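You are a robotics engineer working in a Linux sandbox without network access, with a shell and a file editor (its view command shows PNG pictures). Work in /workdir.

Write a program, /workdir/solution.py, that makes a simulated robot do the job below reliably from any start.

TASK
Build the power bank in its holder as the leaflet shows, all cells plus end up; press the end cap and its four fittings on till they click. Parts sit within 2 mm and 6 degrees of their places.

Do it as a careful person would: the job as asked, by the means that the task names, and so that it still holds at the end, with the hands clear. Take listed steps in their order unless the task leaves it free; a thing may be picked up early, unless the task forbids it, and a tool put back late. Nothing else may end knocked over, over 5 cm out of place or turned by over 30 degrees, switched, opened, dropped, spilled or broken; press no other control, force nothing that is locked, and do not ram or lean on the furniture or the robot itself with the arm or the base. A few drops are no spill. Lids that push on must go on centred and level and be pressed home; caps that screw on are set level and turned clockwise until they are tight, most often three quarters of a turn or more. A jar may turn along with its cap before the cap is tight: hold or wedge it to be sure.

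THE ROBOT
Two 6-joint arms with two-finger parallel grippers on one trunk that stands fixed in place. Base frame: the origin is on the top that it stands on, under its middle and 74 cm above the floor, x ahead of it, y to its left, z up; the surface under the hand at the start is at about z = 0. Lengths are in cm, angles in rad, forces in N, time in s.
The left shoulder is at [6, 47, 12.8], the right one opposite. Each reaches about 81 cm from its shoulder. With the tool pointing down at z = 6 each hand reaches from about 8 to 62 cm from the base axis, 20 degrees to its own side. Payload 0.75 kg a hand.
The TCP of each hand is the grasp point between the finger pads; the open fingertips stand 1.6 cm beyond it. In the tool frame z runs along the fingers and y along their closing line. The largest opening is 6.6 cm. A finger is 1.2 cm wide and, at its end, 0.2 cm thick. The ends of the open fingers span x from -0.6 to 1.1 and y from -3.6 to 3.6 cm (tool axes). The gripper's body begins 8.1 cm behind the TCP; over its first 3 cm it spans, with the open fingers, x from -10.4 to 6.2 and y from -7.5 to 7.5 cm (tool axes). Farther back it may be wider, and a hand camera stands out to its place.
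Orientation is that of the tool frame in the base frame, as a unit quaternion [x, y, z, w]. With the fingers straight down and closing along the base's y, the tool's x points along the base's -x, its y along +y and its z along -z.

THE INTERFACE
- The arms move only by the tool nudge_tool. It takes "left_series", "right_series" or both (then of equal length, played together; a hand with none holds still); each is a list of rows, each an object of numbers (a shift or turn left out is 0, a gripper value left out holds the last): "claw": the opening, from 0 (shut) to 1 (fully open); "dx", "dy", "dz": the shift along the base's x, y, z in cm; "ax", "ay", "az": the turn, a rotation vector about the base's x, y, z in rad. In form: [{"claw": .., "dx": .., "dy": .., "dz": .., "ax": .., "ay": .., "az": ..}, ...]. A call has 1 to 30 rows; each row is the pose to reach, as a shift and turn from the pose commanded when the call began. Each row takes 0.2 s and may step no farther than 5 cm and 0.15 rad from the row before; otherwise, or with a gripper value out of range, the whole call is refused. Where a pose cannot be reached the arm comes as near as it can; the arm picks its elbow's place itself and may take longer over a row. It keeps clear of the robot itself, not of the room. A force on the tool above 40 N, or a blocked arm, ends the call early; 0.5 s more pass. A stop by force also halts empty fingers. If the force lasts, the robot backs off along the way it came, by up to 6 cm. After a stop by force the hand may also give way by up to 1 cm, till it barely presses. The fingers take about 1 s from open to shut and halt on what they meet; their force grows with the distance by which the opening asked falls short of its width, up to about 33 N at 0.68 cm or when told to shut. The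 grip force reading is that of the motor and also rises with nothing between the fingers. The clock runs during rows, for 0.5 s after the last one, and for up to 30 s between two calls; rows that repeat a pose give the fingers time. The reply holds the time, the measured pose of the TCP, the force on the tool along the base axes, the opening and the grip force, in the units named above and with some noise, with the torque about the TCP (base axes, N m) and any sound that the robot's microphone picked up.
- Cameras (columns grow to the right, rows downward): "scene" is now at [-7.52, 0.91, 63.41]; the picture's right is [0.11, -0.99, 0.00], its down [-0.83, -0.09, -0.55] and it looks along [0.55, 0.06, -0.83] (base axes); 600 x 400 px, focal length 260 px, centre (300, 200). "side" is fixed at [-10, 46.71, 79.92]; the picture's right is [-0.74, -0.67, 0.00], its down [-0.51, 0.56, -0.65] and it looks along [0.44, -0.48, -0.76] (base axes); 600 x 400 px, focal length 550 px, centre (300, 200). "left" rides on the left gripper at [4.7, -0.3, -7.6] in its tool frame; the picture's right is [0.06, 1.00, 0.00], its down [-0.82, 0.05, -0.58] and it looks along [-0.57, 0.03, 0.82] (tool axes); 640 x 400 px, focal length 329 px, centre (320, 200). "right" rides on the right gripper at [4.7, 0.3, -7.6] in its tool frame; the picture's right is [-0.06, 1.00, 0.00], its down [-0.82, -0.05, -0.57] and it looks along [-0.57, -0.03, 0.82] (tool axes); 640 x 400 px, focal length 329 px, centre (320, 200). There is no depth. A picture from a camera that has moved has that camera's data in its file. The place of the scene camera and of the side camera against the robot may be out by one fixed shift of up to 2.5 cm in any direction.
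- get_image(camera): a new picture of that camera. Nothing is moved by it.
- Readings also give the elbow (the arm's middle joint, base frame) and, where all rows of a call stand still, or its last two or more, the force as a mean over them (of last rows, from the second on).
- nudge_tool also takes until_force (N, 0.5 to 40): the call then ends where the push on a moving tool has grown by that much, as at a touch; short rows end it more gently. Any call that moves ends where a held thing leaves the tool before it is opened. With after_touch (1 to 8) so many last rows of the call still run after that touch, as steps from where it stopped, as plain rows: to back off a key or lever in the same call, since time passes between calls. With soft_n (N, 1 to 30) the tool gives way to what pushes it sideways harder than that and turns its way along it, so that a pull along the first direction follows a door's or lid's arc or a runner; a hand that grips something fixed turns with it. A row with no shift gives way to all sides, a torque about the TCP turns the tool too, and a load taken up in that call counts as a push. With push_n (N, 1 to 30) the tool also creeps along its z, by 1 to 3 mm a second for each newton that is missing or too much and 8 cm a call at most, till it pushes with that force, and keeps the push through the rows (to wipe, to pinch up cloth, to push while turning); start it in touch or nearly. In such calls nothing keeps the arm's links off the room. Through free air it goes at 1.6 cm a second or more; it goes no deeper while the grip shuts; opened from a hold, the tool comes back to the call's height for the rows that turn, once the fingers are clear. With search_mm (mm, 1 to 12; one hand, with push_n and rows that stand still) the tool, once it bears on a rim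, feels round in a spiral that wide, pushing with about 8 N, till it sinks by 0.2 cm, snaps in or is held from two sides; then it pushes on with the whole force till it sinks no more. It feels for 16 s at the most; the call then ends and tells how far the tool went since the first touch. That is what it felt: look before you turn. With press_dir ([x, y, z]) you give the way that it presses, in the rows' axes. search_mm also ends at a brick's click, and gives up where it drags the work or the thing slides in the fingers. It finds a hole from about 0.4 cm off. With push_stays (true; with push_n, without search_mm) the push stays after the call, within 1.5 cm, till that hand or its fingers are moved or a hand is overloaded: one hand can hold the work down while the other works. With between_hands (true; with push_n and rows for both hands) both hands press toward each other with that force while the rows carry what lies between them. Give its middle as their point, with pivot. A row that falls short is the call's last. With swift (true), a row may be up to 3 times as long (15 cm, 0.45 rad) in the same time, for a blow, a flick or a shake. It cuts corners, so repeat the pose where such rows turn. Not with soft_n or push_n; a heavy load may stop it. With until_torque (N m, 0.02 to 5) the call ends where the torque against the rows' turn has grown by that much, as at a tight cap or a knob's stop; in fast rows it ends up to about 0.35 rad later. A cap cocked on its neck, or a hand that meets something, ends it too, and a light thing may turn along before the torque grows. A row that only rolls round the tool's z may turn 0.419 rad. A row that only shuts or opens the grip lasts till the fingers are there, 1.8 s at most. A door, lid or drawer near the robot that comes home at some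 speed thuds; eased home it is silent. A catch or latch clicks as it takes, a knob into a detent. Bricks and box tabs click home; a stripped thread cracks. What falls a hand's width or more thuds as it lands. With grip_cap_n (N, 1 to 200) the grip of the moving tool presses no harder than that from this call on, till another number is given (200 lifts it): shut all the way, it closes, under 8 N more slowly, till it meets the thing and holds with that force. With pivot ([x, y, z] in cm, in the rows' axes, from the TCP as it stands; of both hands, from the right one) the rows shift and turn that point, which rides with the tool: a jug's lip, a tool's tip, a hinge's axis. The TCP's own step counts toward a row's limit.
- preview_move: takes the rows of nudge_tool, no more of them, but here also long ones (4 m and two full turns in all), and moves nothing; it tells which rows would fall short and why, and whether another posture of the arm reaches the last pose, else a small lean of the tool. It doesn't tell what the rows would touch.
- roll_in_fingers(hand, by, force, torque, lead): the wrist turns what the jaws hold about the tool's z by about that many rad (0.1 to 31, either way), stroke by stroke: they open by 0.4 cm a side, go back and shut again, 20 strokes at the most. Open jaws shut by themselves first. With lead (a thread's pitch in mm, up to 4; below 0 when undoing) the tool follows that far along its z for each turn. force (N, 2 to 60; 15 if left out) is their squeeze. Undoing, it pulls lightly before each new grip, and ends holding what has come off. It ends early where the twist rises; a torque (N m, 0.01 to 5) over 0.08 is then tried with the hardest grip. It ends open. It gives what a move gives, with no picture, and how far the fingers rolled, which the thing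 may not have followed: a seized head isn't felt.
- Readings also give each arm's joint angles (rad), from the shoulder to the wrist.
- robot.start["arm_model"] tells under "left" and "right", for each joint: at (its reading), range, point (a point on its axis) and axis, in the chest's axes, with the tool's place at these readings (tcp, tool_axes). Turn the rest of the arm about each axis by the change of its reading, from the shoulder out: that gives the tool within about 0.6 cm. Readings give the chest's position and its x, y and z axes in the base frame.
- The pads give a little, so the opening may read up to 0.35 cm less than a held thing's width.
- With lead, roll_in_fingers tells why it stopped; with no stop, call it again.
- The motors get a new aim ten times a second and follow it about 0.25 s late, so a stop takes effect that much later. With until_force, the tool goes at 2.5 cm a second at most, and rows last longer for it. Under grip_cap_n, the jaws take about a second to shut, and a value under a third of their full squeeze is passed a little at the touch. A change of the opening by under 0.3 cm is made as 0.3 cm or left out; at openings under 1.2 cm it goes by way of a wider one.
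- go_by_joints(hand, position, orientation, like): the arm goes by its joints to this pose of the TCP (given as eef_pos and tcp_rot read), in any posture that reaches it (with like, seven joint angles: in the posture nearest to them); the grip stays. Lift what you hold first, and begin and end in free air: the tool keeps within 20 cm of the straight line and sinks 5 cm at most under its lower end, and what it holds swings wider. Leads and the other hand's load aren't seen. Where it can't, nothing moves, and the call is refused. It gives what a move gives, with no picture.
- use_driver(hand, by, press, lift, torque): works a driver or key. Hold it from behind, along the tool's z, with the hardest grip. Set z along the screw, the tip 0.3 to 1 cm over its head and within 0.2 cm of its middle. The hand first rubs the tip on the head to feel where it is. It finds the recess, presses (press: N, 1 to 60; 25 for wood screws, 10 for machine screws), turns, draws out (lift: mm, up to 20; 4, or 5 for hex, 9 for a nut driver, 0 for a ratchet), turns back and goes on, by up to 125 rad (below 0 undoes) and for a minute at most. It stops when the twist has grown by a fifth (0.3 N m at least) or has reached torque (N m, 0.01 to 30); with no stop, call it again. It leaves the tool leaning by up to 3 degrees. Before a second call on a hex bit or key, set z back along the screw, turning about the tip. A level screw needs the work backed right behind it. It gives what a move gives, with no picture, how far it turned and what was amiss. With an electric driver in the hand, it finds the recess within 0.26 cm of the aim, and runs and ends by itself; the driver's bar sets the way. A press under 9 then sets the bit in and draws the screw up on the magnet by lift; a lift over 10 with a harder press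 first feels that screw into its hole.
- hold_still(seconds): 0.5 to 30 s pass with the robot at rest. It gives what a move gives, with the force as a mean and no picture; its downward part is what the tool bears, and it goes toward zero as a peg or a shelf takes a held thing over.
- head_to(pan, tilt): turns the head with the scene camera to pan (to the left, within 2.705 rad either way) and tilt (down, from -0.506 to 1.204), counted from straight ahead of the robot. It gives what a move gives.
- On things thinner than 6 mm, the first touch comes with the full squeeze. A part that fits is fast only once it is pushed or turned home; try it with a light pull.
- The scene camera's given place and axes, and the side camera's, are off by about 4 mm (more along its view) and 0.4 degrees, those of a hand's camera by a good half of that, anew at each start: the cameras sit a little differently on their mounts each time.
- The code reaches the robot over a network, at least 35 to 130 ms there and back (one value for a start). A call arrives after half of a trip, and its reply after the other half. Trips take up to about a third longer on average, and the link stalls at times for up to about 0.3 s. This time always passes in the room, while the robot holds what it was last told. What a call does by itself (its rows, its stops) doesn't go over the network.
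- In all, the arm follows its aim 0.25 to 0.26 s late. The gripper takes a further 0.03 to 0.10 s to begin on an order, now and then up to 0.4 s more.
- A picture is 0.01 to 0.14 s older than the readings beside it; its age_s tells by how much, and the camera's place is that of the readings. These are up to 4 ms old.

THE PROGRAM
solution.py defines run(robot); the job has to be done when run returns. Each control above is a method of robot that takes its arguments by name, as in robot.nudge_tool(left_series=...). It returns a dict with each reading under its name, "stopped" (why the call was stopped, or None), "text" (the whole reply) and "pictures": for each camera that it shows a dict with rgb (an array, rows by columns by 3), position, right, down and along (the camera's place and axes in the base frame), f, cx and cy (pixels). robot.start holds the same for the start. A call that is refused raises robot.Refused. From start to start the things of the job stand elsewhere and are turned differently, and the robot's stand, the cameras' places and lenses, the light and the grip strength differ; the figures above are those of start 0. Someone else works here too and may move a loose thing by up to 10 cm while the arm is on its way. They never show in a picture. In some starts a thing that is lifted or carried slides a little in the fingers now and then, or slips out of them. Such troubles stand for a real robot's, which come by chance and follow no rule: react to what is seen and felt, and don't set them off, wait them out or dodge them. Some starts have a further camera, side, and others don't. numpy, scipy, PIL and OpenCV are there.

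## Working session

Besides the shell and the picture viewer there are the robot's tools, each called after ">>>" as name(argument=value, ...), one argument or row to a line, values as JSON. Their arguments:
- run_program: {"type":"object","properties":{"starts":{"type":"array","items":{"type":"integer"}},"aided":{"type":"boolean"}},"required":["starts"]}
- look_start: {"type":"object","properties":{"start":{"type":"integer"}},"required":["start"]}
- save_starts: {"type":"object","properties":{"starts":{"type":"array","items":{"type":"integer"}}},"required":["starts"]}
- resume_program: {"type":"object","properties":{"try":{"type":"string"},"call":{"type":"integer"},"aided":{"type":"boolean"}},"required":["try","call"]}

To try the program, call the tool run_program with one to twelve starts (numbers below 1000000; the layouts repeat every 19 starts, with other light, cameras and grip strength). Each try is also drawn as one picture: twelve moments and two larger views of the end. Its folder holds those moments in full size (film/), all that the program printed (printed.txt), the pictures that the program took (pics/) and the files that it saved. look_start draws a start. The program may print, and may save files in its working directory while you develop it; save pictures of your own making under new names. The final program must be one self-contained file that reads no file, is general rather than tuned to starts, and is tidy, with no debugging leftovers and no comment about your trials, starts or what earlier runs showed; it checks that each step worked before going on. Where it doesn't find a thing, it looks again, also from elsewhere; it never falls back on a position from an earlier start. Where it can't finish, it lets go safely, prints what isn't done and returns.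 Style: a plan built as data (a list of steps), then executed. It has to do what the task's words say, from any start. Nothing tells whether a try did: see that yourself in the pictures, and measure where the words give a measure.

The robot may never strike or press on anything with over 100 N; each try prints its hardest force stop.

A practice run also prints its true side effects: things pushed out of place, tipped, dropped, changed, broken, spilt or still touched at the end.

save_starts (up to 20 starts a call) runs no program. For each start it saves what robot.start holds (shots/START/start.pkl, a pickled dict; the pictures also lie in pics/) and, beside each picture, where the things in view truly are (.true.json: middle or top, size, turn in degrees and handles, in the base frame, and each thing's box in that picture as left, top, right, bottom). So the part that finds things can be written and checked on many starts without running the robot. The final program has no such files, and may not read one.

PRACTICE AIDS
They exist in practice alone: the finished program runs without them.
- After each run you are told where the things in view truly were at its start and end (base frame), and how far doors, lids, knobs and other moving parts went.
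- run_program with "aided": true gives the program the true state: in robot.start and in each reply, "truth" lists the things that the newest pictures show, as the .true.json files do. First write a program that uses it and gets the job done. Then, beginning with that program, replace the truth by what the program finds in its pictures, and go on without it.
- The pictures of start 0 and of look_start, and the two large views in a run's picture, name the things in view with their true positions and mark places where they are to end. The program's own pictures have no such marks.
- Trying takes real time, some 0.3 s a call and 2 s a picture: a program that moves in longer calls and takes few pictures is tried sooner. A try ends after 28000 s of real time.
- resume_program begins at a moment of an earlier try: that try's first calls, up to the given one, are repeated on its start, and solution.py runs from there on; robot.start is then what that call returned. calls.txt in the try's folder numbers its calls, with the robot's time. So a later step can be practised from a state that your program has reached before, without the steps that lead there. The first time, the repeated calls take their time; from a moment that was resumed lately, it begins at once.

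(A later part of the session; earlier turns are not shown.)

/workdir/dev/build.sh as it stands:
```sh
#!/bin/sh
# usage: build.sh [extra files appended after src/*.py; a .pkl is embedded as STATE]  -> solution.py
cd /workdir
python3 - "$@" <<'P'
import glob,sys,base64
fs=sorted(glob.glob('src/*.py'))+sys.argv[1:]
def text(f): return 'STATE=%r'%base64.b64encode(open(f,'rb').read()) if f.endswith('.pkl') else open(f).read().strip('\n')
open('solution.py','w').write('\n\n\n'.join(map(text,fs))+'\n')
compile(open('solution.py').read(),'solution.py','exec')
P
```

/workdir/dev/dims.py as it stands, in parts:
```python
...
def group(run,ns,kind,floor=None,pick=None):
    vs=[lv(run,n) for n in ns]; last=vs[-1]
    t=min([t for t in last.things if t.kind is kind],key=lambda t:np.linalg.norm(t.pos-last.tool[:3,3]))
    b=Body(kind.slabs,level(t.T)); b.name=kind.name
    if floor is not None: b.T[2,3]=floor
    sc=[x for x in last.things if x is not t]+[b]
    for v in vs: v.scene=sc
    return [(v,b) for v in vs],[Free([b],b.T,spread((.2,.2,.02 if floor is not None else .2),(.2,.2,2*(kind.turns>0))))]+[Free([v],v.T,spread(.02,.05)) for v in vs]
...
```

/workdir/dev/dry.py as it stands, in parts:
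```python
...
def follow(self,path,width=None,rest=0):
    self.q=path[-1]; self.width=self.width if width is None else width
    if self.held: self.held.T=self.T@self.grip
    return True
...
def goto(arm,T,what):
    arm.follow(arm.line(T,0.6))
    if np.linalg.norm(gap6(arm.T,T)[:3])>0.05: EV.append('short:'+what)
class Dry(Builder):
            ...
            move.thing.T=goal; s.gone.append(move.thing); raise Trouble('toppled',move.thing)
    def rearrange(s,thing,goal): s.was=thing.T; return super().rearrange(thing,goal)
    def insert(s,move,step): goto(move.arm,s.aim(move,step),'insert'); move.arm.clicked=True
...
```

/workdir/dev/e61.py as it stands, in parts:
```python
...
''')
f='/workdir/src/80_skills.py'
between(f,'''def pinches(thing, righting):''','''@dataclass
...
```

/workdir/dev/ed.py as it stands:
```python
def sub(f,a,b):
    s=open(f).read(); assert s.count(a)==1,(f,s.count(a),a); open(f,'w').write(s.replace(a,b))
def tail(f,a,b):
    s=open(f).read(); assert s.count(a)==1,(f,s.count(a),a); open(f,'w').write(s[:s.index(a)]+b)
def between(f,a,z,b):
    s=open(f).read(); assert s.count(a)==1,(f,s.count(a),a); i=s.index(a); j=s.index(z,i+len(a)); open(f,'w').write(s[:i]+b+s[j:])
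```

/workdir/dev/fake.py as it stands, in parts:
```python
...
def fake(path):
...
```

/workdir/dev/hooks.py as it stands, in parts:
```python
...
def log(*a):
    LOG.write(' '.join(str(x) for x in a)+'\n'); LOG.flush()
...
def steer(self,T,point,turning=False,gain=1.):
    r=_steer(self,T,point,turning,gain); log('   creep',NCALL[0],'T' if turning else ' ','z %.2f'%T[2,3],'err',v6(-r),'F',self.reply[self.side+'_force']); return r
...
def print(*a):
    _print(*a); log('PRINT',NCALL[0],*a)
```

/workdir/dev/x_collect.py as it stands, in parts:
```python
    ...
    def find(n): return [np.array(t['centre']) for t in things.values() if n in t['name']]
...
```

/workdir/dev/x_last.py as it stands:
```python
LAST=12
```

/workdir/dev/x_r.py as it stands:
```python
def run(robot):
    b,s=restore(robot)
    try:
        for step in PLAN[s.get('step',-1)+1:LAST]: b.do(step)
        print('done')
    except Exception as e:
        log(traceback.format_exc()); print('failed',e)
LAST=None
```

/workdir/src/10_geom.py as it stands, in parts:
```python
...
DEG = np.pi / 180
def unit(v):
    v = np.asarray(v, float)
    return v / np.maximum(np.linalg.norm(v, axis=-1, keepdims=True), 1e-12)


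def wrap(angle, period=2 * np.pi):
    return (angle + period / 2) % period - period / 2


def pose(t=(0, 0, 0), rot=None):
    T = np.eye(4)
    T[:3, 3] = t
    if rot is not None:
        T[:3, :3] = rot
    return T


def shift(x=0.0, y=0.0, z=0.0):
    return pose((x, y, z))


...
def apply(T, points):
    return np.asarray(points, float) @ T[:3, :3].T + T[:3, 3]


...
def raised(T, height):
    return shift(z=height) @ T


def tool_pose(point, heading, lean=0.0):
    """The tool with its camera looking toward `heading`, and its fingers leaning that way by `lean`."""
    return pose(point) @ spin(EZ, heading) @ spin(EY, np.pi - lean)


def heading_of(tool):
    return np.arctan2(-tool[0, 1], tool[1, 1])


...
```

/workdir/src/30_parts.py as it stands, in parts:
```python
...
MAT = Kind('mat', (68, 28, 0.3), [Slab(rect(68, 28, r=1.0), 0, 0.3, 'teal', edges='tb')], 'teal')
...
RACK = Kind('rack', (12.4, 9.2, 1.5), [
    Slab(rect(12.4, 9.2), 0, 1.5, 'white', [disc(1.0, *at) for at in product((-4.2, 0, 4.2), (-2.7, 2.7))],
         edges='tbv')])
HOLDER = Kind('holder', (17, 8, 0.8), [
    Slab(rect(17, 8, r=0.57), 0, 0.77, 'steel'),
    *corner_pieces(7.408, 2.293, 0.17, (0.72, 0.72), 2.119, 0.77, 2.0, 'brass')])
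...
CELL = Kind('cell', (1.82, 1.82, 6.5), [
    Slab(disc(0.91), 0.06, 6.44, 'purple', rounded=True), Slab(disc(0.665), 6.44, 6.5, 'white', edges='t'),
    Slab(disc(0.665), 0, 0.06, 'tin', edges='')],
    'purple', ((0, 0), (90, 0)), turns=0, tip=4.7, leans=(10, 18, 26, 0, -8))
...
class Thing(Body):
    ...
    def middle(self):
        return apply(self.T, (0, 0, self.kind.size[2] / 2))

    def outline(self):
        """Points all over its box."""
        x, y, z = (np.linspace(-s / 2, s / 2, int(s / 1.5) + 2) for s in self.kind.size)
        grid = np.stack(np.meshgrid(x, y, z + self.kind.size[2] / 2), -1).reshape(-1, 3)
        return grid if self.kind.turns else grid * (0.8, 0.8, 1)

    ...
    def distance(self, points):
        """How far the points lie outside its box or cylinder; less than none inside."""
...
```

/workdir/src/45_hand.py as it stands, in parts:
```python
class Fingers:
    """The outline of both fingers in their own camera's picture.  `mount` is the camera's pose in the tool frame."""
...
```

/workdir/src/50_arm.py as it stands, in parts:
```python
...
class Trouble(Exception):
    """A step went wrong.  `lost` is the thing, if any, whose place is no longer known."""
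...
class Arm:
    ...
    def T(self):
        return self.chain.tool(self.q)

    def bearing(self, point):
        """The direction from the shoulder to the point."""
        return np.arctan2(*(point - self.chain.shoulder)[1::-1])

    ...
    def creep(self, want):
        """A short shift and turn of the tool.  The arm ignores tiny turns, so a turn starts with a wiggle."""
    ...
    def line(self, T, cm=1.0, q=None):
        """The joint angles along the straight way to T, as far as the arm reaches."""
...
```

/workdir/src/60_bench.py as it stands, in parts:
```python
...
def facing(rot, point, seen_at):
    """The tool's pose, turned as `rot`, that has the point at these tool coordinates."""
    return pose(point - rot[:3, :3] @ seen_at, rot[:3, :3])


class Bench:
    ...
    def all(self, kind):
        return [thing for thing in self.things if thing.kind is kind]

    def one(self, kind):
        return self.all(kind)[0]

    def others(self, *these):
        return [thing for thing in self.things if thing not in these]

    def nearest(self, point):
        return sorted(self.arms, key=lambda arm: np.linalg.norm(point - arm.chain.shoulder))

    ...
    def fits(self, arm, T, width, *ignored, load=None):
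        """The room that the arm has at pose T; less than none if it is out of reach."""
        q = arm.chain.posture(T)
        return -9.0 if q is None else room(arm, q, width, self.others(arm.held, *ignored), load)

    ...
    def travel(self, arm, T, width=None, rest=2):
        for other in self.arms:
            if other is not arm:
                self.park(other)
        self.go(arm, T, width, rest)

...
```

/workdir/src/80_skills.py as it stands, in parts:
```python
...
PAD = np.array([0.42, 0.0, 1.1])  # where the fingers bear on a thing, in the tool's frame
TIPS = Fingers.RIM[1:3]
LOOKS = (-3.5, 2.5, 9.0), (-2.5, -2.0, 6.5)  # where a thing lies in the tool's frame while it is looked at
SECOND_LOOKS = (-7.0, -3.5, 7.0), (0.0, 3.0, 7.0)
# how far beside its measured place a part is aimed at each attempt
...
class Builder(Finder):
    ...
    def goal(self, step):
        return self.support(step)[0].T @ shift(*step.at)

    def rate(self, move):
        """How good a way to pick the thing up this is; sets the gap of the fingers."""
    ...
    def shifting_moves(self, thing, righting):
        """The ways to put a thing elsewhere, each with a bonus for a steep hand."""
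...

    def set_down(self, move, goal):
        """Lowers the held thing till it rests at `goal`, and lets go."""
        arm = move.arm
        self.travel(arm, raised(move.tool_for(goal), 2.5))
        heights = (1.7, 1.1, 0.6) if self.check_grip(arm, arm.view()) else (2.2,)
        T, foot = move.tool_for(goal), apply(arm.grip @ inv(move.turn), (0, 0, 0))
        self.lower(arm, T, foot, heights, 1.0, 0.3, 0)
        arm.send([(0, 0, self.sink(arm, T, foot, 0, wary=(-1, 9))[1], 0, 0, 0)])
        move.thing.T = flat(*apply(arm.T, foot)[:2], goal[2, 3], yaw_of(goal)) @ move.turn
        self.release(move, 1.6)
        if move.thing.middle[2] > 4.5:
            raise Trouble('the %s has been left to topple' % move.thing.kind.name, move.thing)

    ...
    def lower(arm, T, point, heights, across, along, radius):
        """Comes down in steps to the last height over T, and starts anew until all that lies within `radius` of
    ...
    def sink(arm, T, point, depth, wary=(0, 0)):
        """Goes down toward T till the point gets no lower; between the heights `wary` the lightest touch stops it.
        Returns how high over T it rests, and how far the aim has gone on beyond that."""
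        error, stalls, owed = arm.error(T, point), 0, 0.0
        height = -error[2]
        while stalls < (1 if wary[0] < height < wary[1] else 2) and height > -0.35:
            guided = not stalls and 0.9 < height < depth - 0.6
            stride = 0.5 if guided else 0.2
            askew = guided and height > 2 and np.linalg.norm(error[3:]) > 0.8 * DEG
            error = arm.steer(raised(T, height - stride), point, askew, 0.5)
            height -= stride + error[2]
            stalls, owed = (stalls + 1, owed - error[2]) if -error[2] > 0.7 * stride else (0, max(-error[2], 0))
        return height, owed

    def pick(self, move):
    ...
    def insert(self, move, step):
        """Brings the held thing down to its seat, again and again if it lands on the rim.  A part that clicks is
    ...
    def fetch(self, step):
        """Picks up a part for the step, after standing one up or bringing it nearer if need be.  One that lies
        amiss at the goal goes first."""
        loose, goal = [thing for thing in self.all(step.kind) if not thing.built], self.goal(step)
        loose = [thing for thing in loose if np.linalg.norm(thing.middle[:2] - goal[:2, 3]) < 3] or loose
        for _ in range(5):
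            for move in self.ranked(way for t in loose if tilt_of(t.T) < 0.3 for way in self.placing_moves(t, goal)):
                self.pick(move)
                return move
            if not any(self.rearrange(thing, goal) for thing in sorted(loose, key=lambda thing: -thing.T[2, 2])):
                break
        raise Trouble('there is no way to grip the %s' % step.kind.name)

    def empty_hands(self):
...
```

```bash
cd /workdir && cat src/70_find.py
```

```text
# ---------------------------------------------------------------- finding things

# hue from, hue to, least saturation, least brightness
HUES = dict(wood=(18, 46, 0.22, 0.17), teal=(172, 203, 0.4, 0.1), green=(110, 172, 0.4, 0.12),
            blue=(203, 240, 0.5, 0.06), purple=(245, 300, 0.3, 0.12), red=(-20, 12, 0.5, 0.2),
            orange=(12, 36, 0.64, 0.2), yellow=(44, 70, 0.42, 0.25))
ALIKE = GAUGE, COVER
UNSEEN = Thing(Kind('what may stand there', (200, 200, 7.8), []), np.eye(4))


def colour_masks(rgb):
    """Which pixels have which colour, once the picture is balanced on the wood and the mat."""
    def sort(image):
        hue, saturation, value = cv2.split(cv2.cvtColor(image.astype(np.float32), cv2.COLOR_RGB2HSV))
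        masks = {name: ((hue - lo) % 360 < hi - lo) & (saturation > s) & (value > v)
                 for name, (lo, hi, s, v) in HUES.items()}
        plain = ~np.any(list(masks.values()), axis=0)
        glaring_green = (np.abs(hue - 133) < 30) & (saturation > 0.13) & (value > 0.3)
        masks['brown'] = plain | (np.abs(hue - 18) < 9) & (saturation < 0.64)
        return dict(masks, plain=plain, dark=plain & (value < 0.32), green=masks['green'] | glaring_green)

    rgb = cv2.GaussianBlur(rgb, (0, 0), 0.6)
    masks = sort(rgb)
    gains = np.vstack([rgb[masks['wood']] / (0.70, 0.59, 0.44), rgb[masks['teal']] / (0.18, 0.60, 0.66), (1, 1, 1)])
    return sort(rgb / np.median(gains, axis=0))


def hull(view, points):
    return cv2.convexHull(np.clip(view.project(points), -2000, 2000).astype(np.float32))[:, 0]


def along_sight(view, point, height):
    return view.on_level(view.project(point), height)


def covered(view, things):
    """The pixels that the fingers or these things take up."""
    mask = np.zeros(view.rgb.shape[:2], np.uint8)
    for thing in things:
        points = apply(thing.T, thing.outline() if thing.kind is LEAFLET else thing.kind.corners) if thing.slabs else []
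        points = [p for p in points if (p - view.pos) @ view.T[:3, 2] > 1]
        if points:
            cv2.fillConvexPoly(mask, np.round(hull(view, points)).astype(np.int32), 1)
    mask = cv2.dilate(mask, np.ones((7, 7) if view.hand else (3, 3), np.uint8))
    return (mask | view.hand.near if view.hand else mask) > 0


def in_work_area(points):
    x, y = points[..., 0], points[..., 1]
    return (x > -4) & (x < 61) & (y > -38) & (y < 47) & (np.hypot(x - 6, np.abs(y) - 47) > 17)


def best_match(view, evidence, kind, rest, point, patch, yaws):
    """Score, pose and yaw with which the kind, resting so near the point, covers the evidence best in the patch."""
    pieces = kind.pieces if kind.tumbles else [kind.corners]
    scale = view.f / np.linalg.norm(point - view.pos)
    radius = np.linalg.norm(kind.size) / 2 * scale
    zoom = min(1.0, max(50 / radius, 8 / (np.sort(kind.size)[1] * scale)))
    pad = int(3 * radius * zoom) + 12
    image = cv2.resize(evidence, None, fx=zoom, fy=zoom, interpolation=cv2.INTER_AREA)
    image = cv2.copyMakeBorder(image, *[2 * pad] * 4, cv2.BORDER_CONSTANT, value=0.3)
    middle = point + EZ * apply(rest, kind.corners)[:, 2].max() / 2
    anchor, best = view.project(middle), (-1.0, None, 0.0)
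    for yaw in yaws:
        T = flat(*point, yaw)
        outlines = [(hull(view, apply(T @ rest, piece)) - anchor) * zoom for piece in pieces]
        lead = np.clip(np.ceil(4 - np.vstack(outlines).min(0)).astype(int), 0, pad)
        inside = np.zeros(np.clip(np.vstack(outlines).max(0) + lead + 5, 1, 2 * pad).astype(int)[::-1], np.uint8)
        for outline in outlines:
            cv2.fillConvexPoly(inside, np.round((outline + lead) * 16).astype(np.int32), 1, shift=4)
        ring = cv2.dilate(inside, np.ones((7, 7), np.uint8)) - inside
        template = (inside / max(inside.sum(), 1) - 0.6 * ring / max(ring.sum(), 1)).astype(np.float32)
        (x0, y0), (x1, y1) = np.round(np.clip(patch, 0, view.size - 1) * zoom).astype(int) + 2 * pad - lead
        window = image[y0:y1 + inside.shape[0], x0:x1 + inside.shape[1]]
        _, score, _, at = cv2.minMaxLoc(cv2.matchTemplate(window, template, cv2.TM_CCORR))
        if score > best[0]:
            pixel = (np.add(at, (x0, y0)) + lead - 2 * pad + 0.5) / zoom - 0.5
            best = score, pose(view.on_level(pixel, middle[2]) - middle) @ T @ rest, yaw
    return best


def guesses(view, kind, rests, things, near=None):
    """For each patch of the kind's colour and each of these rests: its likeliest pose there, with a score."""
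    if view.masks is None:
        view.masks = colour_masks(view.rgb)
    hidden = covered(view, [t for t in things if t.kind is not MAT and not (t.kind is RACK and kind is CELL)])
    places = view.on_level(np.indices(view.size).T, 1.0)
    scale = view.f / np.linalg.norm((view.on_level(view.centre, 0) if near is None else near) - view.pos)
    area = np.sort(kind.size)[1] * max(kind.size) * scale ** 2
    mask = view.masks[kind.colour].astype(np.uint8)
    contours, tree = cv2.findContours(mask, cv2.RETR_CCOMP, cv2.CHAIN_APPROX_SIMPLE)
    for k, contour in enumerate(contours):
        if tree[0, k, 3] >= 0 and cv2.contourArea(contour) < 0.5 * area:
            cv2.fillPoly(mask, [contour], 1)
    mask = cv2.morphologyEx(mask, cv2.MORPH_OPEN, np.ones((5, 5) if view.hand else (3, 3), np.uint8))
    evidence = np.where(hidden, 0.3, mask).astype(np.float32)
    wanted = in_work_area(places) & (near is None or np.linalg.norm(places - near, axis=2) < 5 + max(kind.size) / 2)
    count, _, boxes, centres = cv2.connectedComponentsWithStats(mask * (wanted & ~hidden))
    margin = np.array([[-1], [1]]) * area ** 0.5 * 0.4
    for k, rest in product(np.flatnonzero(boxes[1:, 4] > min(0.12 * area, 400)) + 1, rests):
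        patch, point = np.array([boxes[k, :2], boxes[k, :2] + boxes[k, 2:4]]), view.on_level(centres[k], 1) - 0.7 * EZ
        alike = not kind.turns and abs(rest[2, 2]) > 0.99
        for yaws in [[0.0]] if alike else np.split(np.arange(-180, 0, 6) * DEG, 3 if kind.tumbles else 1):
            score, T, yaw = best_match(view, evidence, kind, rest, point, patch + margin, yaws)
            if score > 0.3:
                middle = apply(T, (0, 0, kind.size[2] / 2))
                yaws = yaw + np.arange(-6, -5 if alike else 6.1, 1.5) * DEG
                around = view.project(middle) + margin
                yield best_match(view, evidence, kind, rest, np.r_[middle[:2], 0.3], around, yaws)[:2]


def plus_mark(view, cell, end, scene):
    """How much darker and redder than its surround the middle of an end of the cell (1: top, 0: foot) is.
    None if the view does not show that end well."""
    centre, outward = apply(cell.T, (0, 0, end * CELL.size[2])), cell.T[:3, 2] * (2 * end - 1)
    points = centre + np.vstack([disc(r, n=16) for r in (0.04, 0.09, 0.14, 0.19, 0.33, 0.4)]) @ cell.T[:3, :2].T
    uv = view.project(points)
    hidden = view.look(uv, scene)[0].min() < (centre - view.pos) @ view.T[:3, 2] - 1
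    if hidden or unit(view.pos - centre) @ outward < 0.4 or not view.inside(uv).all():
        return None
    red, green, _ = view.sample(uv[None])[0].T + 0.03
    inner, outer = np.split(red / green ** 2, [64])
    return np.percentile(inner, 95) / np.median(outer)


def reads_backward(view, gauge):
    """Whether the figures on the display stand on their heads, as the gauge is thought to lie."""
    text = cv2.putText(np.zeros((80, 240), np.uint8), '188%', (10, 65), cv2.FONT_HERSHEY_DUPLEX, 2, 255, 4)
    x, y, w, h = cv2.boundingRect(text)
    figures = cv2.resize(text[y:y + h, x:x + w].astype(np.float32), (77, 24), interpolation=cv2.INTER_AREA)
    xs, ys = np.meshgrid(np.arange(-41, 42) * 0.02, np.arange(15, -15, -1) * 0.02)
    seen = view.sample(view.project(apply(gauge.T, np.dstack([xs, ys, xs * 0 + GAUGE.size[2]])))).mean(2)
    forward, backward = (cv2.matchTemplate(seen, cv2.GaussianBlur(way, (0, 0), 1.5), cv2.TM_CCOEFF_NORMED).max()
                         for way in (figures, cv2.flip(figures, -1)))
    return backward > forward + 0.08


class Finder(Bench):
    """Keeps track of where the things are.  `wanted` tells how many there are of each kind, `fallen` holds the
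    kinds that have slipped out of the fingers."""

    def __init__(self, robot, wanted):
        super().__init__(robot)
        self.wanted = dict(sorted({RACK: 1, **wanted}.items(), key=lambda item: -sum(item[0].size)))
        self.head, self.fallen = np.eye(4), set()

    def over_holder(self, thing):
        return self.one(HOLDER).inset(thing) > 0

    def levels(self, thing):
        """The heights on which the thing may rest where it is: table, mat, stands, in or on the rack, or any height
        over the holder."""
        if thing.kind is not RACK and any(rack.inset(thing) > 0 for rack in self.all(RACK)):
            return [0.62, 1.8]
        if self.over_holder(thing):
            return [max(apply(thing.T, thing.kind.corners)[:, 2].min(), self.one(HOLDER).pos[2] + HOLDER.size[2])]
        on_mat = self.one(MAT).inset(thing)
        possible = {0.0: on_mat < 0.6, 0.3: on_mat > -0.6, 1.0: on_mat > 0 and thing.kind in (STRIP, BOARD, GAUGE, CAP)}
        return [level for level in possible if possible[level]]

    def settle(self, views, thing, cm):
        """Fits the thing freely, then as resting level on the ground if it seems to.  Returns how well that agrees."""
        agreement = self.locate(views, [thing], (cm, cm, 0.3), 6)
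        loose, kind, rest = thing.T, thing.kind, thing.levelled()
        if tilt_of(rest @ inv(loose)) < (3 + 6 / max(kind.size)) * DEG:
            height = apply(rest, (0, 0, kind.size[2] / 2))[2]
            ground = min(self.levels(thing), key=lambda level: abs(level + height - thing.middle[2]))
            thing.T = shift(*along_sight(views[-1], thing.middle, ground + height)[:2], ground) @ rest
            level = self.locate(views, [thing], (0.2, 0.2, 0.06), (0.5, 0.5, 3))
            if level > agreement - 0.12:
                return level + 0.03
        thing.T = loose
        afloat = min(abs(apply(loose, kind.corners)[:, 2].min() - level) for level in [0.0, *self.levels(thing)])
        return agreement - 0.05 - 0.6 * max(afloat - max(0.12, 0.05 * kind.size[0]), 0)

    def candidate(self, views, kind, near):
        """The new thing of this kind that the views show best, or None, and a mark for it."""
        fallen = kind in self.fallen and kind.falls != ()
        rests, best = kind.rests(fallen), None
        best_mark, if_upright = (0.95, 0.16) if fallen else (1.1, 0.08)
        found = [(*guess, view) for view in views for guess in guesses(view, kind, rests, self.things, near)]
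        for score, T, view in sorted(found, key=lambda guess: -guess[0])[:3 + (5 if kind.tumbles else 2) * len(rests)]:
            if 0.5 * score + 1.03 + if_upright < best_mark:
                break
            middle = Thing(kind, T).middle
            levels = [0.3 * (kind is not MAT)] if near is None else self.levels(Thing(kind, T))
            for level, flip in product(levels, (0, np.pi)[:1 + (kind in (BOARD, CAP))]):
                to_level = pose(along_sight(view, middle, middle[2] + level - 0.3) - middle)
                thing = Thing(kind, to_level @ T @ spin(EZ, flip))
                if near is None:
                    mark = score + self.locate(views, [thing], (1, 1, 0), (0, 0, 2))
                else:
                    mark = 0.5 * score + self.settle(views, thing, 0.4) + if_upright * (thing.T[2, 2] > 0.9)
                if mark > best_mark and all(t.distance(thing.middle[None])[0] > 0 for t in self.all(kind)):
                    best, best_mark = thing, mark
        return best, best_mark

    def identify(self, views, kinds, near=None):
        """Adds the thing of one of these kinds that the views show best; tells whether there was one."""
        best = max((self.candidate(views, kind, near) for kind in kinds), key=lambda found: found[1])[0]
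        self.things += [best] if best else []
        return best is not None

    def reconsider(self, views, thing, agreement):
        """Gives the thing another pose if one agrees clearly better with the views; tells whether one does."""
        self.things.remove(thing)
        rival = self.candidate(views, thing.kind, thing.middle)[0]
        better = rival is not None and self.settle(views, rival, 0.2) > agreement + 0.1
        thing.T = rival.T if better else thing.T
        self.things.append(thing)
        return better

    def overview(self):
        """A picture from the head with both arms out of the way."""
        for arm in self.arms:
            self.park(arm)
        view = View(self.robot.get_image(camera='scene')['pictures']['scene'])
        view.T = self.head @ view.T
        return view

    def find_fixtures(self):
        """Finds mat, leaflet, holder and rack from the head, and calibrates both arms on the holder.  The bench
        ends at a wall behind the mat."""
        for pan, tilt in ((0, 1.0), (0.25, 0.9), (-0.25, 0.9), (0, 1.15)):
            self.robot.head_to(pan=pan, tilt=tilt)
            view, self.things = self.overview(), list(POLE)
            if all([self.identify([view], [kind]) for kind in (MAT, LEAFLET, HOLDER)]):
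                break
        else:
            raise Trouble('the mat, the leaflet or the holder is not to be seen')
        self.identify([view], [RACK])
        fixtures, holder = self.others(*POLE), self.one(HOLDER)
        frees = [Free([thing], pose(thing.pos), spread((2, 2, 0), (0, 0, 2))) for thing in fixtures]
        frees.append(Free([view], pose(view.pos), spread((0, 0, 1.5), 0.1)))
        refine([(view, thing) for thing in fixtures], frees, self.things)
        base, seen = Thing(BASE, raised(holder.T, 0.8)), holder.T
        base.built = True
        self.things.append(base)
        with self.high_up():
            for arm in self.arms:
                self.calibrate(arm, arm is self.arms[0])
        for body in (view, *[thing for thing in fixtures if thing is not holder]):
            body.T = holder.T @ inv(seen) @ body.T
        self.head = view.T @ inv(view.read)
        self.things.append(Thing(WALL, self.one(MAT).T @ shift(y=48)))

    @contextmanager
    def high_up(self):
        """Keeps the arms above anything that may stand on the table."""
        for arm in self.arms:
            if arm.T[2, 3] < 11:
                arm.follow(arm.line(raised(arm.T, 11 - arm.T[2, 3]), 1.5))
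        self.things.append(UNSEEN)
        try:
            yield
        finally:
            self.things.remove(UNSEEN)

    def missing(self):
        return [kind for kind, count in self.wanted.items() if len(self.all(kind)) < count]

    def clue(self, view, visited):
        """Where the picture most plainly shows something that no known thing accounts for; None if nowhere."""
        picture = np.round(view.rgb * 255).astype(np.uint8)
        ground = cv2.medianBlur(picture, 25).astype(np.float32)
        odd = np.linalg.norm(picture - ground, axis=2) / (np.linalg.norm(ground, axis=2) + 20)
        odd = cv2.GaussianBlur(odd, (0, 0), 1.0)
        masks, places = colour_masks(view.rgb), view.on_level(np.indices(view.size).T, 1.0)
        coloured = np.any([masks[kind.colour] for kind in self.missing()], axis=0)
        score = (np.minimum(odd, 0.5) + 0.3 * coloured) * (odd > 0.2) * in_work_area(places)
        score[covered(view, [thing for thing in self.things if thing.kind not in (MAT, RACK)])] = 0
        for point in visited:
            score[np.linalg.norm(places - point, axis=2) < 4] = 0
        if not score.any():
            return None
        score -= (score > 0) * 0.002 * np.linalg.norm(places - visited[-1], axis=2) if visited else 0
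        return places[np.unravel_index(score.argmax(), score.shape)]

    def search(self, places):
        """Looks till all parts are known: at the given places, then where the head sees something, then everywhere.
        If that fails, one part may have been taken for another, and the loose ones are all forgotten."""
        visited, overview = [], None
        raster = [p for p in lattice(np.arange(2, 58, 9.0), np.arange(-34, 44, 8.5), [1], 0)[:, :3] if in_work_area(p)]
        with self.high_up():
            while [kind for kind in self.missing() if kind is not RACK]:
                point = places[len(visited)] if len(visited) < len(places) else None
                if point is None and len(visited) < 30:
                    overview = overview or self.overview()
                    point = self.clue(overview, visited)
                if point is None:
                    raster = [p for p in raster if min(np.linalg.norm(p - q) for q in visited + [np.full(3, 99)]) > 4]
                    if not raster:
                        name = self.missing()[-1].name
                        self.things = [t for t in self.things if t.built or t.kind is RACK or t.kind not in self.wanted]
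                        raise Trouble('the %s is nowhere to be seen' % name)
                    point = raster[0]
                visited.append(point)
                self.examine(point)

    def examine(self, point):
        """Looks at a place steeply and at a slant, and brings up to date what is known to lie there.  An arm that
        is folded up to its shoulder measures poorly."""
        for swings, arm in product(((0, 30, -30), (60, -60, 90, -90)), self.nearest(point)):
            T, looks = tool_pose(point, arm.bearing(point)), []
            for at in ((-12, -1.5, 11), (-2, 1.5, 12)):
                poses = self.viewpoints(arm, T, point, at, swings)
                looks.append(list(islice((p for p in poses if np.hypot(*(p[:2, 3] - arm.chain.shoulder[:2])) > 16), 5)))
            views = [view for look in looks for view in self.first_view(arm, look)] if all(looks) else []
            if len(views) == 2:
                return self.take_stock(views, point)

    def take_stock(self, views, point):
        """Forgets the things near the point that the views no longer show, and adds the missing ones that they do."""
        for thing in self.others(*POLE, UNSEEN):
            if thing.built or thing.kind in (HOLDER, LEAFLET, WALL) or thing.distance(point[None])[0] > 5:
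                continue
            T, edges = thing.T, [Edges(view, thing, self.things) for view in views]
            if min(map(len, edges)) > (60 if thing.kind in (MAT, RACK) else 15):
                if self.locate(views, [thing], (0.3, 0.3, 0), (0, 0, 0.1 if thing.kind is MAT else 2)) < 0.4:
                    thing.T = T
                    self.things = self.others(thing) if thing.kind is not MAT else self.things
        found = True
        while found:
            groups = [[kind] for kind in self.missing() if kind not in ALIKE]
            groups.append([kind for kind in self.missing() if kind in ALIKE])
            found = any([self.identify(views, kinds, point) for kinds in groups if kinds])

    def read_poles(self, cell, views):
        """Turns the cell's pose end for end if the views show that its plus end is the other one.
        Tells whether they show an end at all."""
        for end in (1, 0):
            marks = [mark for mark in (plus_mark(view, cell, end, self.things) for view in views) if mark is not None]
            if marks:
                if (max(marks) > 1.7) != end:
                    cell.T = cell.T @ shift(z=CELL.size[2]) @ spin(EX, np.pi)
                return True
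        return False

    def look_at_end(self, cell):
        """Finds out which end of a lying cell is plus."""
        for arm, askew, end in product(self.nearest(cell.middle), (0, 25, -25, 45, -45), (0, 1)):
            point, inward = apply(cell.T, (0, 0, end * CELL.size[2])), cell.T[:3, 2] * (1 - 2 * end)
            T = tool_pose(point, np.arctan2(inward[1], inward[0]))
            views = self.first_view(arm, self.viewpoints(arm, T, point, (-7, 0, 5), [askew]))
            if views and self.locate(views, [cell], (0.5, 0.5, 0.06), (0.5, 0.5, 6), slide=20) < 0.5:
                raise Trouble('the cell is not where it was', cell)
            if self.read_poles(cell, views):
                return
        raise Trouble('neither end of a lying cell can be seen')
```

```bash
cd /workdir && cat > /tmp/c.py <<'P'
import glob,re
n=a=b=0
for d in sorted(glob.glob('runs/05[1279]_start*')):
    L=open(d+'/log.txt').read()
    seg=L[L.find('STEP 10 '):L.find('STEP 11 ')] if 'STEP 10 ' in L else ''
    for m in re.finditer(r'((?:   creep.*\n)+)  SINK \d+ from \[\s*\S+\s+\S+\s+(\S+?)\s*\] mm.*rests (\S+)',seg):
        rows=[(float(z),float(e)) for z,e in re.findall(r'z (\S+) err \[\s*\S+\s+\S+\s+(\S+?)\s*\] mm',m.group(1))]
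        h0,rest=float(m.group(2))/10,float(m.group(3))
        if h0<5: continue
        base=rows[-1][0]+rows[-1][1]/10-rest
        hs=[(z+e/10-base,e,z-base) for z,e in rows]
        k0=max(i for i,h in enumerate(hs) if h[2]>6.55)
        st=[(round(h,2),hs[i-1][1],e) for i,(h,e,_) in enumerate(hs) if i>k0 and 5.7<h<6.5 and e>1.4]
        n+=1; a+=bool(st); b+=any(p>-.4 for _,p,_ in st)
        if st: print(d[5:],rest,st)
print(n,a,b)
P
python /tmp/c.py
```

```text
051_start151 0.07 [(6.08, -0.5, 1.9)]
051_start154 0.11 [(5.79, -2.4, 1.8)]
052_start159 0.12 [(6.15, -1.0, 2.0)]
052_start160 0.11 [(6.12, -1.9, 1.5)]
052_start166 5.89 [(5.96, -0.6, 1.7)]
057_start169 0.31 [(6.27, -0.8, 1.7), (5.92, 0.3, 2.1)]
057_start173 5.88 [(6.24, 1.3, 1.5), (5.89, 1.4, 1.7), (5.88, 1.7, 1.9)]
059_start175 5.95 [(5.95, -1.2, 1.7)]
059_start175 5.93 [(5.93, -1.2, 1.8)]
059_start175 6.18 [(6.18, -0.7, 1.5)]
059_start176 5.71 [(5.71, -0.6, 5.0)]
40 11 2
```

```bash
cd /workdir && cat > /tmp/e.py <<'P'
import sys; sys.path.insert(0,'dev')
from ed import *
f='src/80_skills.py'
between(f,'''        """Goes down toward T till the point gets no lower; between''','''        return height, owed
''','''        """Goes down toward T till two steps in a row fall short.  Between the heights `wary` one is enough, unless
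        it follows a step that went too far.  Returns how high over T the point rests, and how far the aim has gone
        on beyond that."""
        error, stalls, owed = arm.error(T, point), 0, 0.0
        height, patience = -error[2], 2
        while stalls < patience and height > -0.35:
            guided, overshot = not stalls and 0.9 < height < depth - 0.6, 0.04 < error[2] < 0.5
            stride = 0.5 if guided else 0.2
            askew = guided and height > 2 and np.linalg.norm(error[3:]) > 0.8 * DEG
            error = arm.steer(raised(T, height - stride), point, askew, 0.5)
            height -= stride + error[2]
            stalls, owed = (stalls + 1, owed - error[2]) if -error[2] > 0.7 * stride else (0, max(-error[2], 0))
            patience = 1 if wary[0] < height < wary[1] and not overshot else 2
''')
sub(f,"0.04 < error[2] < 0.5","error[2] > 0.04")
sub(f,'''    def set_down(self, move, goal):''','''    def shoves(self, thing):
        """The ways to push a thing along its length till it can be gripped: the arm, the first pose of its shut
        fingers and the shift."""
        before, points = thing.T, apply(thing.T, thing.outline())
        axis, ground = before[:3, np.argmax(thing.kind.size)], points[:, 2].min()
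        gaps = {other: min(other.distance(points).min() - 0.2, 0.3) for other in self.others(thing, *self.all(MAT))}
        for length, sign in product((3, 4.5, 6, 7.5), (1, -1) * bool(abs(axis[2]) < 0.5)):
            way, steps = unit(axis * (sign, sign, 0)), np.arange(0, length + 0.1, 0.75)
            thing.T = pose(way * (length - 1)) @ before
            worthwhile = (all(o.distance(points + way * s).min() > gap for o, gap in gaps.items() for s in steps)
                          and any(self.rate(move) > -np.inf for move, _ in self.shifting_moves(thing, False)))
            thing.T = before
            behind = np.r_[thing.middle[:2], 0.6 * thing.middle[2] + 0.4 * ground] - way * max(thing.kind.size) / 2
            for back, arm, quarter, lean in product((1.3, 1.9), self.nearest(behind), range(4), (0, 15) * worthwhile):
                rot = tool_pose((0, 0, 0), np.arctan2(way[1], way[0]) + quarter * np.pi / 2, lean * DEG)
                first = facing(rot, behind - way * back, TIPS.mean(0))
                if (all(self.fits(arm, raised(first, up), 0) > 0.05 for up in (0, 3.5))
                        and all(self.fits(arm, pose(way * s) @ first, 0, thing) > 0.05 for s in steps + 0.7)):
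                    yield arm, first, way * (length + 0.7)

    def shove(self, thing):
        """Pushes a thing that lies too close to another out into the open, if there is a way to."""
        for arm, first, by in islice(self.shoves(thing), 1):
            self.travel(arm, raised(first, 3.5), 0)
            self.lower(arm, first, PAD, (1.7, 1.0, 0.45, 0), 0.16, 0.15, 1.0)
            arm.follow(arm.line(pose(by) @ first, 0.4), rest=1)
            arm.follow(arm.line(raised(pose(-0.6 * unit(by)) @ arm.T, 0.6), 0.6))
            arm.follow(arm.line(raised(arm.T, 3.0), 0.8))
            thing.T = pose(by) @ thing.T
            raise Trouble('the %s had to be pushed clear' % thing.kind.name, thing)

    def set_down(self, move, goal):''')
sub(f,'''                break
        raise Trouble('there is no way to grip''','''                break
        for thing in loose:
            self.shove(thing)
        raise Trouble('there is no way to grip''')
P
python /tmp/e.py && awk 'length>120{print FILENAME": "FNR}' src/*.py; cat dev/fake.py; sed -n 60,120p dev/dry.py; grep -n "RIM" src/45_hand.py
```

```text
"""offline Builder from a saved state"""
exec(open('/workdir/dev/off.py').read())
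class Fake:
    def __init__(s): s.start=pickle.load(open('/workdir/shots/0/start.pkl','rb'))
def fake(path):
    s=pickle.load(open(glob.glob('/workdir/runs/'+path)[0],'rb')); r=Fake()
    b=Builder(r,Counter(x.kind for x in PLAN)); r.start.update(s['model']); K=kinds()
    for a in b.arms: a.chain=Chain(r.start['arm_model'][a.side],shift(z=12.8))
    for name,size,T,built in [x for x in s['things'] if x[0] in K]:
        t=Thing(K[name],T); t.built=built; b.things.append(t)
    for a,(e,m,sl,f,h,g) in zip(b.arms,s['arms']):
        a.chain.errors,a.mount=e,m; a.q=a.chain.posture(b.home(a))
    b.one(MAT).T[2,3]=0
    return b
        if z is None: z=.3*(abs(c[0]-b.one(MAT).pos[0])<14 and abs(c[1]-b.one(MAT).pos[1])<34)
        return flat(c[0],c[1],z,yaw)@rest
    for t in tr:
        k=NAMES.get(t['name'])
        if not k: continue
        if k is CELL and t['tilt']>45: T=put(k,t['centre'],t['yaw']*DEG+np.pi*rng.integers(2),k.rests()[1])
        else: T=put(k,t['centre'],t['yaw']*DEG,k.rests()[0],t['centre'][2]-k.size[2]/2)
        b.things.append(Thing(k,T))
    for k in b.missing():
        while len(b.all(k))<b.wanted[k]:
            t=Thing(k,put(k,(rng.uniform(2,28),rng.uniform(-26,20)),rng.uniform(-3,3),k.rests()[0]))
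            if clear(b,t): b.things.append(t)
    for t in b.things[8:]:
        if rng.random()<(perturb if not (FALL and t.kind.falls) else .6):
            T=t.T
            for _ in range(100):
                a=rng.uniform(0,7); c=t.middle[:2]*0+apply(T,(0,0,t.kind.size[2]/2))[:2]+rng.uniform(3,10)*np.array([np.cos(a),np.sin(a)])
                t.T=put(t.kind,c,yaw_of(T)+rng.normal()*(.3 if t.kind.turns==1 else 3),t.kind.rests(FALL)[rng.integers(len(t.kind.rests(FALL)))])
                if clear(b,t): break
                t.T=T
    return b
def drop(b,step,rng):
    ts=[t for t in b.all(step.kind) if not t.built]; t=ts[rng.integers(len(ts))]; T=t.T; H=b.one(HOLDER); a=t.middle[:2]; rs=t.kind.rests(True)
    for _ in range(300):
        c=a+(H.pos[:2]-a)*rng.uniform(0,1)+rng.normal(size=2)*2
        on=abs(c[0]-b.one(MAT).pos[0])<14 and abs(c[1]-b.one(MAT).pos[1])<34
        t.T=flat(*c,.3*on,yaw_of(T)+rng.normal()*(.3 if t.kind.size[0]>10 else 3))@rs[rng.integers(len(rs))]
        if clear(b,t,.05): return
    t.T=T
def print(*a): EV.append(' '.join(a).replace('; trying again',''))
if __name__=='__main__':
    for seed in range(int(sys.argv[1]),int(sys.argv[2])):
        b=scene(seed,float(sys.argv[3])); EV.clear(); t0=time.time(); res='ok'
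        for i,step in enumerate(PLAN):
            if sys.argv[-1]=='D': drop(b,step,np.random.default_rng(seed*100+i))
            try: b.do(step)
            except Trouble as e:
                res='FAIL %d %s '%(i,e)+str([(t.middle.round(1),round(tilt_of(t.T)/DEG),t.T[:2,2].round(1)) for t in b.all(step.kind) if not t.built])
                if sys.argv[-1]!='D': break
                t=min([t for t in b.all(step.kind) if not t.built],key=lambda t:b.one(HOLDER).distance(t.middle[None])[0]); pts=apply(t.T,t.outline())
                sys.stdout.write('DROPFAIL %d %s %s rel %s tilt %.0f near %s | %s\n'%(seed,step.kind.name,EV[-1][:40],(t.middle-b.one(HOLDER).pos).round(1),tilt_of(t.T)/DEG,{o.kind.name:round(float(o.distance(pts).min()),1) for o in b.others(t,*b.all(MAT)) if o.distance(pts).min()<2},EV[-9:-8])); res='had'
                for a in b.arms: a.held=None
                t.T=b.goal(step); t.built=True
        sys.stdout.write('%d L%d %.0fs %s | %s\n'%(seed,seed%19,time.time()-t0,res,'; '.join('%s%s'%(e,' x%d'%n if n>1 else '') for e,n in Counter(EV).items()))); sys.stdout.flush()
4:    RIM = np.array([(1.82, 2.59, -3.5), (0.94, 0.0, 1.46), (-0.11, 0.0, 1.46), (-1.88, 0.49, -3.5)])
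12:            for outline in (np.vstack([self.RIM, self.ROOT]), self.KNUCKLE):
32:            uv = self.pixels(self.RIM, side, mount)
```

```bash
cd /workdir && python - <<'P'
import sys; sys.path.insert(0,'dev')
from ed import *
sub('dev/dry.py','''    def rearrange(s,thing,goal)''','''    def shove(s,thing):
        for arm,first,by in islice(s.shoves(thing),1):
            s.travel(arm,raised(first,3.5),0); goto(arm,first,'shove0'); goto(arm,pose(by)@first,'shove1'); arm.follow(arm.line(raised(arm.T,3.6),.8))
            thing.T=pose(by-unit(by))@thing.T; s.gone.append(thing); raise Trouble('SHOVED %s'%thing.kind.name,thing)
    def rearrange(s,thing,goal)''')
sub('dev/dry.py',"t.T=b.goal(step); t.built=True","t.T=b.goal(step); t.built=True; b.placed_by[t]=step")
P
cat > /tmp/t.py <<'P'
exec(open('/workdir/dev/fake.py').read())
import time
b=fake('059_start180/f408.pkl'); c=[t for t in b.all(CELL) if not t.built][0]
print(c.middle,c.T[:3,2],b.one(RACK).pos,b.one(HOLDER).pos)
t0=time.time()
for arm,first,by in islice(b.shoves(c),12):
    print(arm.side,apply(first,TIPS.mean(0)).round(2),round(heading_of(first)/DEG),first[:3,2].round(2),by.round(1),'%.1fs'%(time.time()-t0))
P
python /tmp/t.py; nproc; for i in 0 1 2 3; do (timeout 400 python dev/dry.py $((100+i*4)) $((104+i*4)) 0.1 D > /tmp/d$i.txt 2>&1 &) ; done; sleep 1
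```

```text
[28.28  8.55  1.26] [-1.    0.01  0.  ] [29.35 15.87  0.3 ] [30.27 -2.05  0.3 ]
left [32.83  8.5   0.96] 179 [-0.  0. -1.] [-3.7  0.   0. ] 0.2s
left [32.83  8.5   0.96] 179 [-0.26  0.   -0.97] [-3.7  0.   0. ] 0.2s
left [32.83  8.5   0.96] -91 [-0. -0. -1.] [-3.7  0.   0. ] 0.2s
left [32.83  8.5   0.96] -91 [-0.   -0.26 -0.97] [-3.7  0.   0. ] 0.2s
left [32.83  8.5   0.96] -1 [ 0. -0. -1.] [-3.7  0.   0. ] 0.3s
left [32.83  8.5   0.96] 89 [ 0.  0. -1.] [-3.7  0.   0. ] 0.3s
left [33.43  8.5   0.96] 179 [-0.  0. -1.] [-3.7  0.   0. ] 0.3s
left [33.43  8.5   0.96] 179 [-0.26  0.   -0.97] [-3.7  0.   0. ] 0.3s
left [33.43  8.5   0.96] -91 [-0. -0. -1.] [-3.7  0.   0. ] 0.4s
left [33.43  8.5   0.96] -91 [-0.   -0.26 -0.97] [-3.7  0.   0. ] 0.4s
left [33.43  8.5   0.96] -1 [ 0. -0. -1.] [-3.7  0.   0. ] 0.4s
left [33.43  8.5   0.96] -1 [ 0.26 -0.   -0.97] [-3.7  0.   0. ] 0.4s
2
```

```bash
cd /workdir && cat > /tmp/e.py <<'P'
import sys; sys.path.insert(0,'dev')
from ed import *
f='src/80_skills.py'
sub(f,'''            for back, arm, quarter, lean in product((1.3, 1.9), self.nearest(behind), range(4), (0, 15) * worthwhile):
                rot = tool_pose((0, 0, 0), np.arctan2(way[1], way[0]) + quarter * np.pi / 2, lean * DEG)
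                first = facing(rot, behind - way * back, TIPS.mean(0))
''','''            for back, arm, swing, lean in product((1.3, 1.9), self.nearest(behind), (0, 90, -90), (0, 15) * worthwhile):
                heading = arm.bearing(behind) + wrap(np.arctan2(way[1], way[0]) - arm.bearing(behind), np.pi / 2)
                first = facing(tool_pose((0, 0, 0), heading + swing * DEG, lean * DEG), behind - way * back, TIPS[0])
''')
sub(f,"behind - way * back, TIPS[0])","behind - way * back, TIP)")
sub(f,"TIPS = Fingers.RIM[1:3]\n","TIPS = Fingers.RIM[1:3]\nTIP = TIPS.mean(0)\n")
P
python /tmp/e.py && awk 'length>120{print FILENAME": "FNR}' src/*.py; python /tmp/t.py | head -3; echo "LAST=7" > dev/x_last.py; dev/build.sh dev/hooks.py dev/x_r.py dev/x_last.py runs/059_start180/f408.pkl && echo built; cat /tmp/d?.txt | cut -c1-260
```

```text
[28.28  8.55  1.26] [-1.    0.01  0.  ] [29.35 15.87  0.3 ] [30.27 -2.05  0.3 ]
left [32.83  8.5   0.96] -91 [-0. -0. -1.] [-3.7  0.   0. ] 0.5s
left [32.83  8.5   0.96] -91 [-0.   -0.26 -0.97] [-3.7  0.   0. ] 0.6s
built
```

>>> resume_program(
  try="runs/059_start180",
  call=408,
)

```text
start 180: the program ran to its end; ended at 804 s after 181 calls; force stops 0; side effects: none; picture: runs/060_start180/film.png
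truly, at the start (base frame, cm): purple cell middle [26.6, 20.2, 3.9], turned -90.0 degrees; purple cell middle [10.0, 8.8, 3.3], turned -103.0 degrees; purple cell middle [10.6, 1.6, 3.3], turned -20.0 degrees; purple cell middle [32.0, 20.2, 3.9], turned -90.0 degrees; purple cell middle [32.0, 16.0, 3.9], turned -90.0 degrees; purple cell middle [32.0, 11.8, 3.9], turned -90.0 degrees; orange cell spacer middle [32.6, 28.0, 1.0], turned 176.0 degrees; contact strip middle [45.8, 23.5, 1.1], turned -92.0 degrees; green charge board middle [39.8, 7.5, 1.4], turned -88.0 degrees; charge gauge middle [45.8, 7.5, 1.3], turned -90.0 degrees; blue aluminium sleeve middle [45.3, -21.5, 3.8], turned -92.0 degrees; white end cap middle [37.8, -21.5, 1.5], turned -90.0 degrees; rubber port cover middle [27.6, -20.8, 0.9], turned -124.0 degrees; rubber port cover middle [21.1, -11.2, 0.6], turned 85.0 degrees; yellow torch lens middle [13.0, -13.3, 0.6], turned -160.0 degrees; power bank base middle [30.3, -1.5, 2.3], turned -90.0 degrees
truly, at the end (base frame, cm): purple cell middle [30.3, -2.6, 4.7], turned -114.0 degrees; purple cell middle [30.4, -6.7, 4.7], turned -128.0 degrees; purple cell middle [30.4, -4.7, 4.7], turned -15.0 degrees; purple cell middle [30.4, 1.5, 4.7], turned -114.0 degrees; purple cell middle [30.4, -0.6, 4.7], turned -114.0 degrees; purple cell middle [30.4, 3.5, 4.7], turned -47.0 degrees; orange cell spacer middle [30.4, -1.6, 8.0], turned 90.0 degrees; contact strip middle [45.8, 23.5, 1.1], turned -92.0 degrees; green charge board middle [39.8, 7.5, 1.4], turned -88.0 degrees; blue aluminium sleeve middle [45.3, -21.5, 3.8], turned -92.0 degrees; white end cap middle [37.8, -21.5, 1.5], turned -90.0 degrees; rubber port cover middle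 [27.6, -20.8, 0.9], turned -124.0 degrees; rubber port cover middle [21.1, -11.2, 0.6], turned 85.0 degrees; red power button middle [24.0, -0.1, 0.9], turned 117.0 degrees; yellow torch lens middle [13.0, -13.3, 0.6], turned -160.0 degrees; power bank base middle [30.3, -1.5, 2.3], turned -90.0 degrees
the cell had to be pushed clear; trying again
done
```

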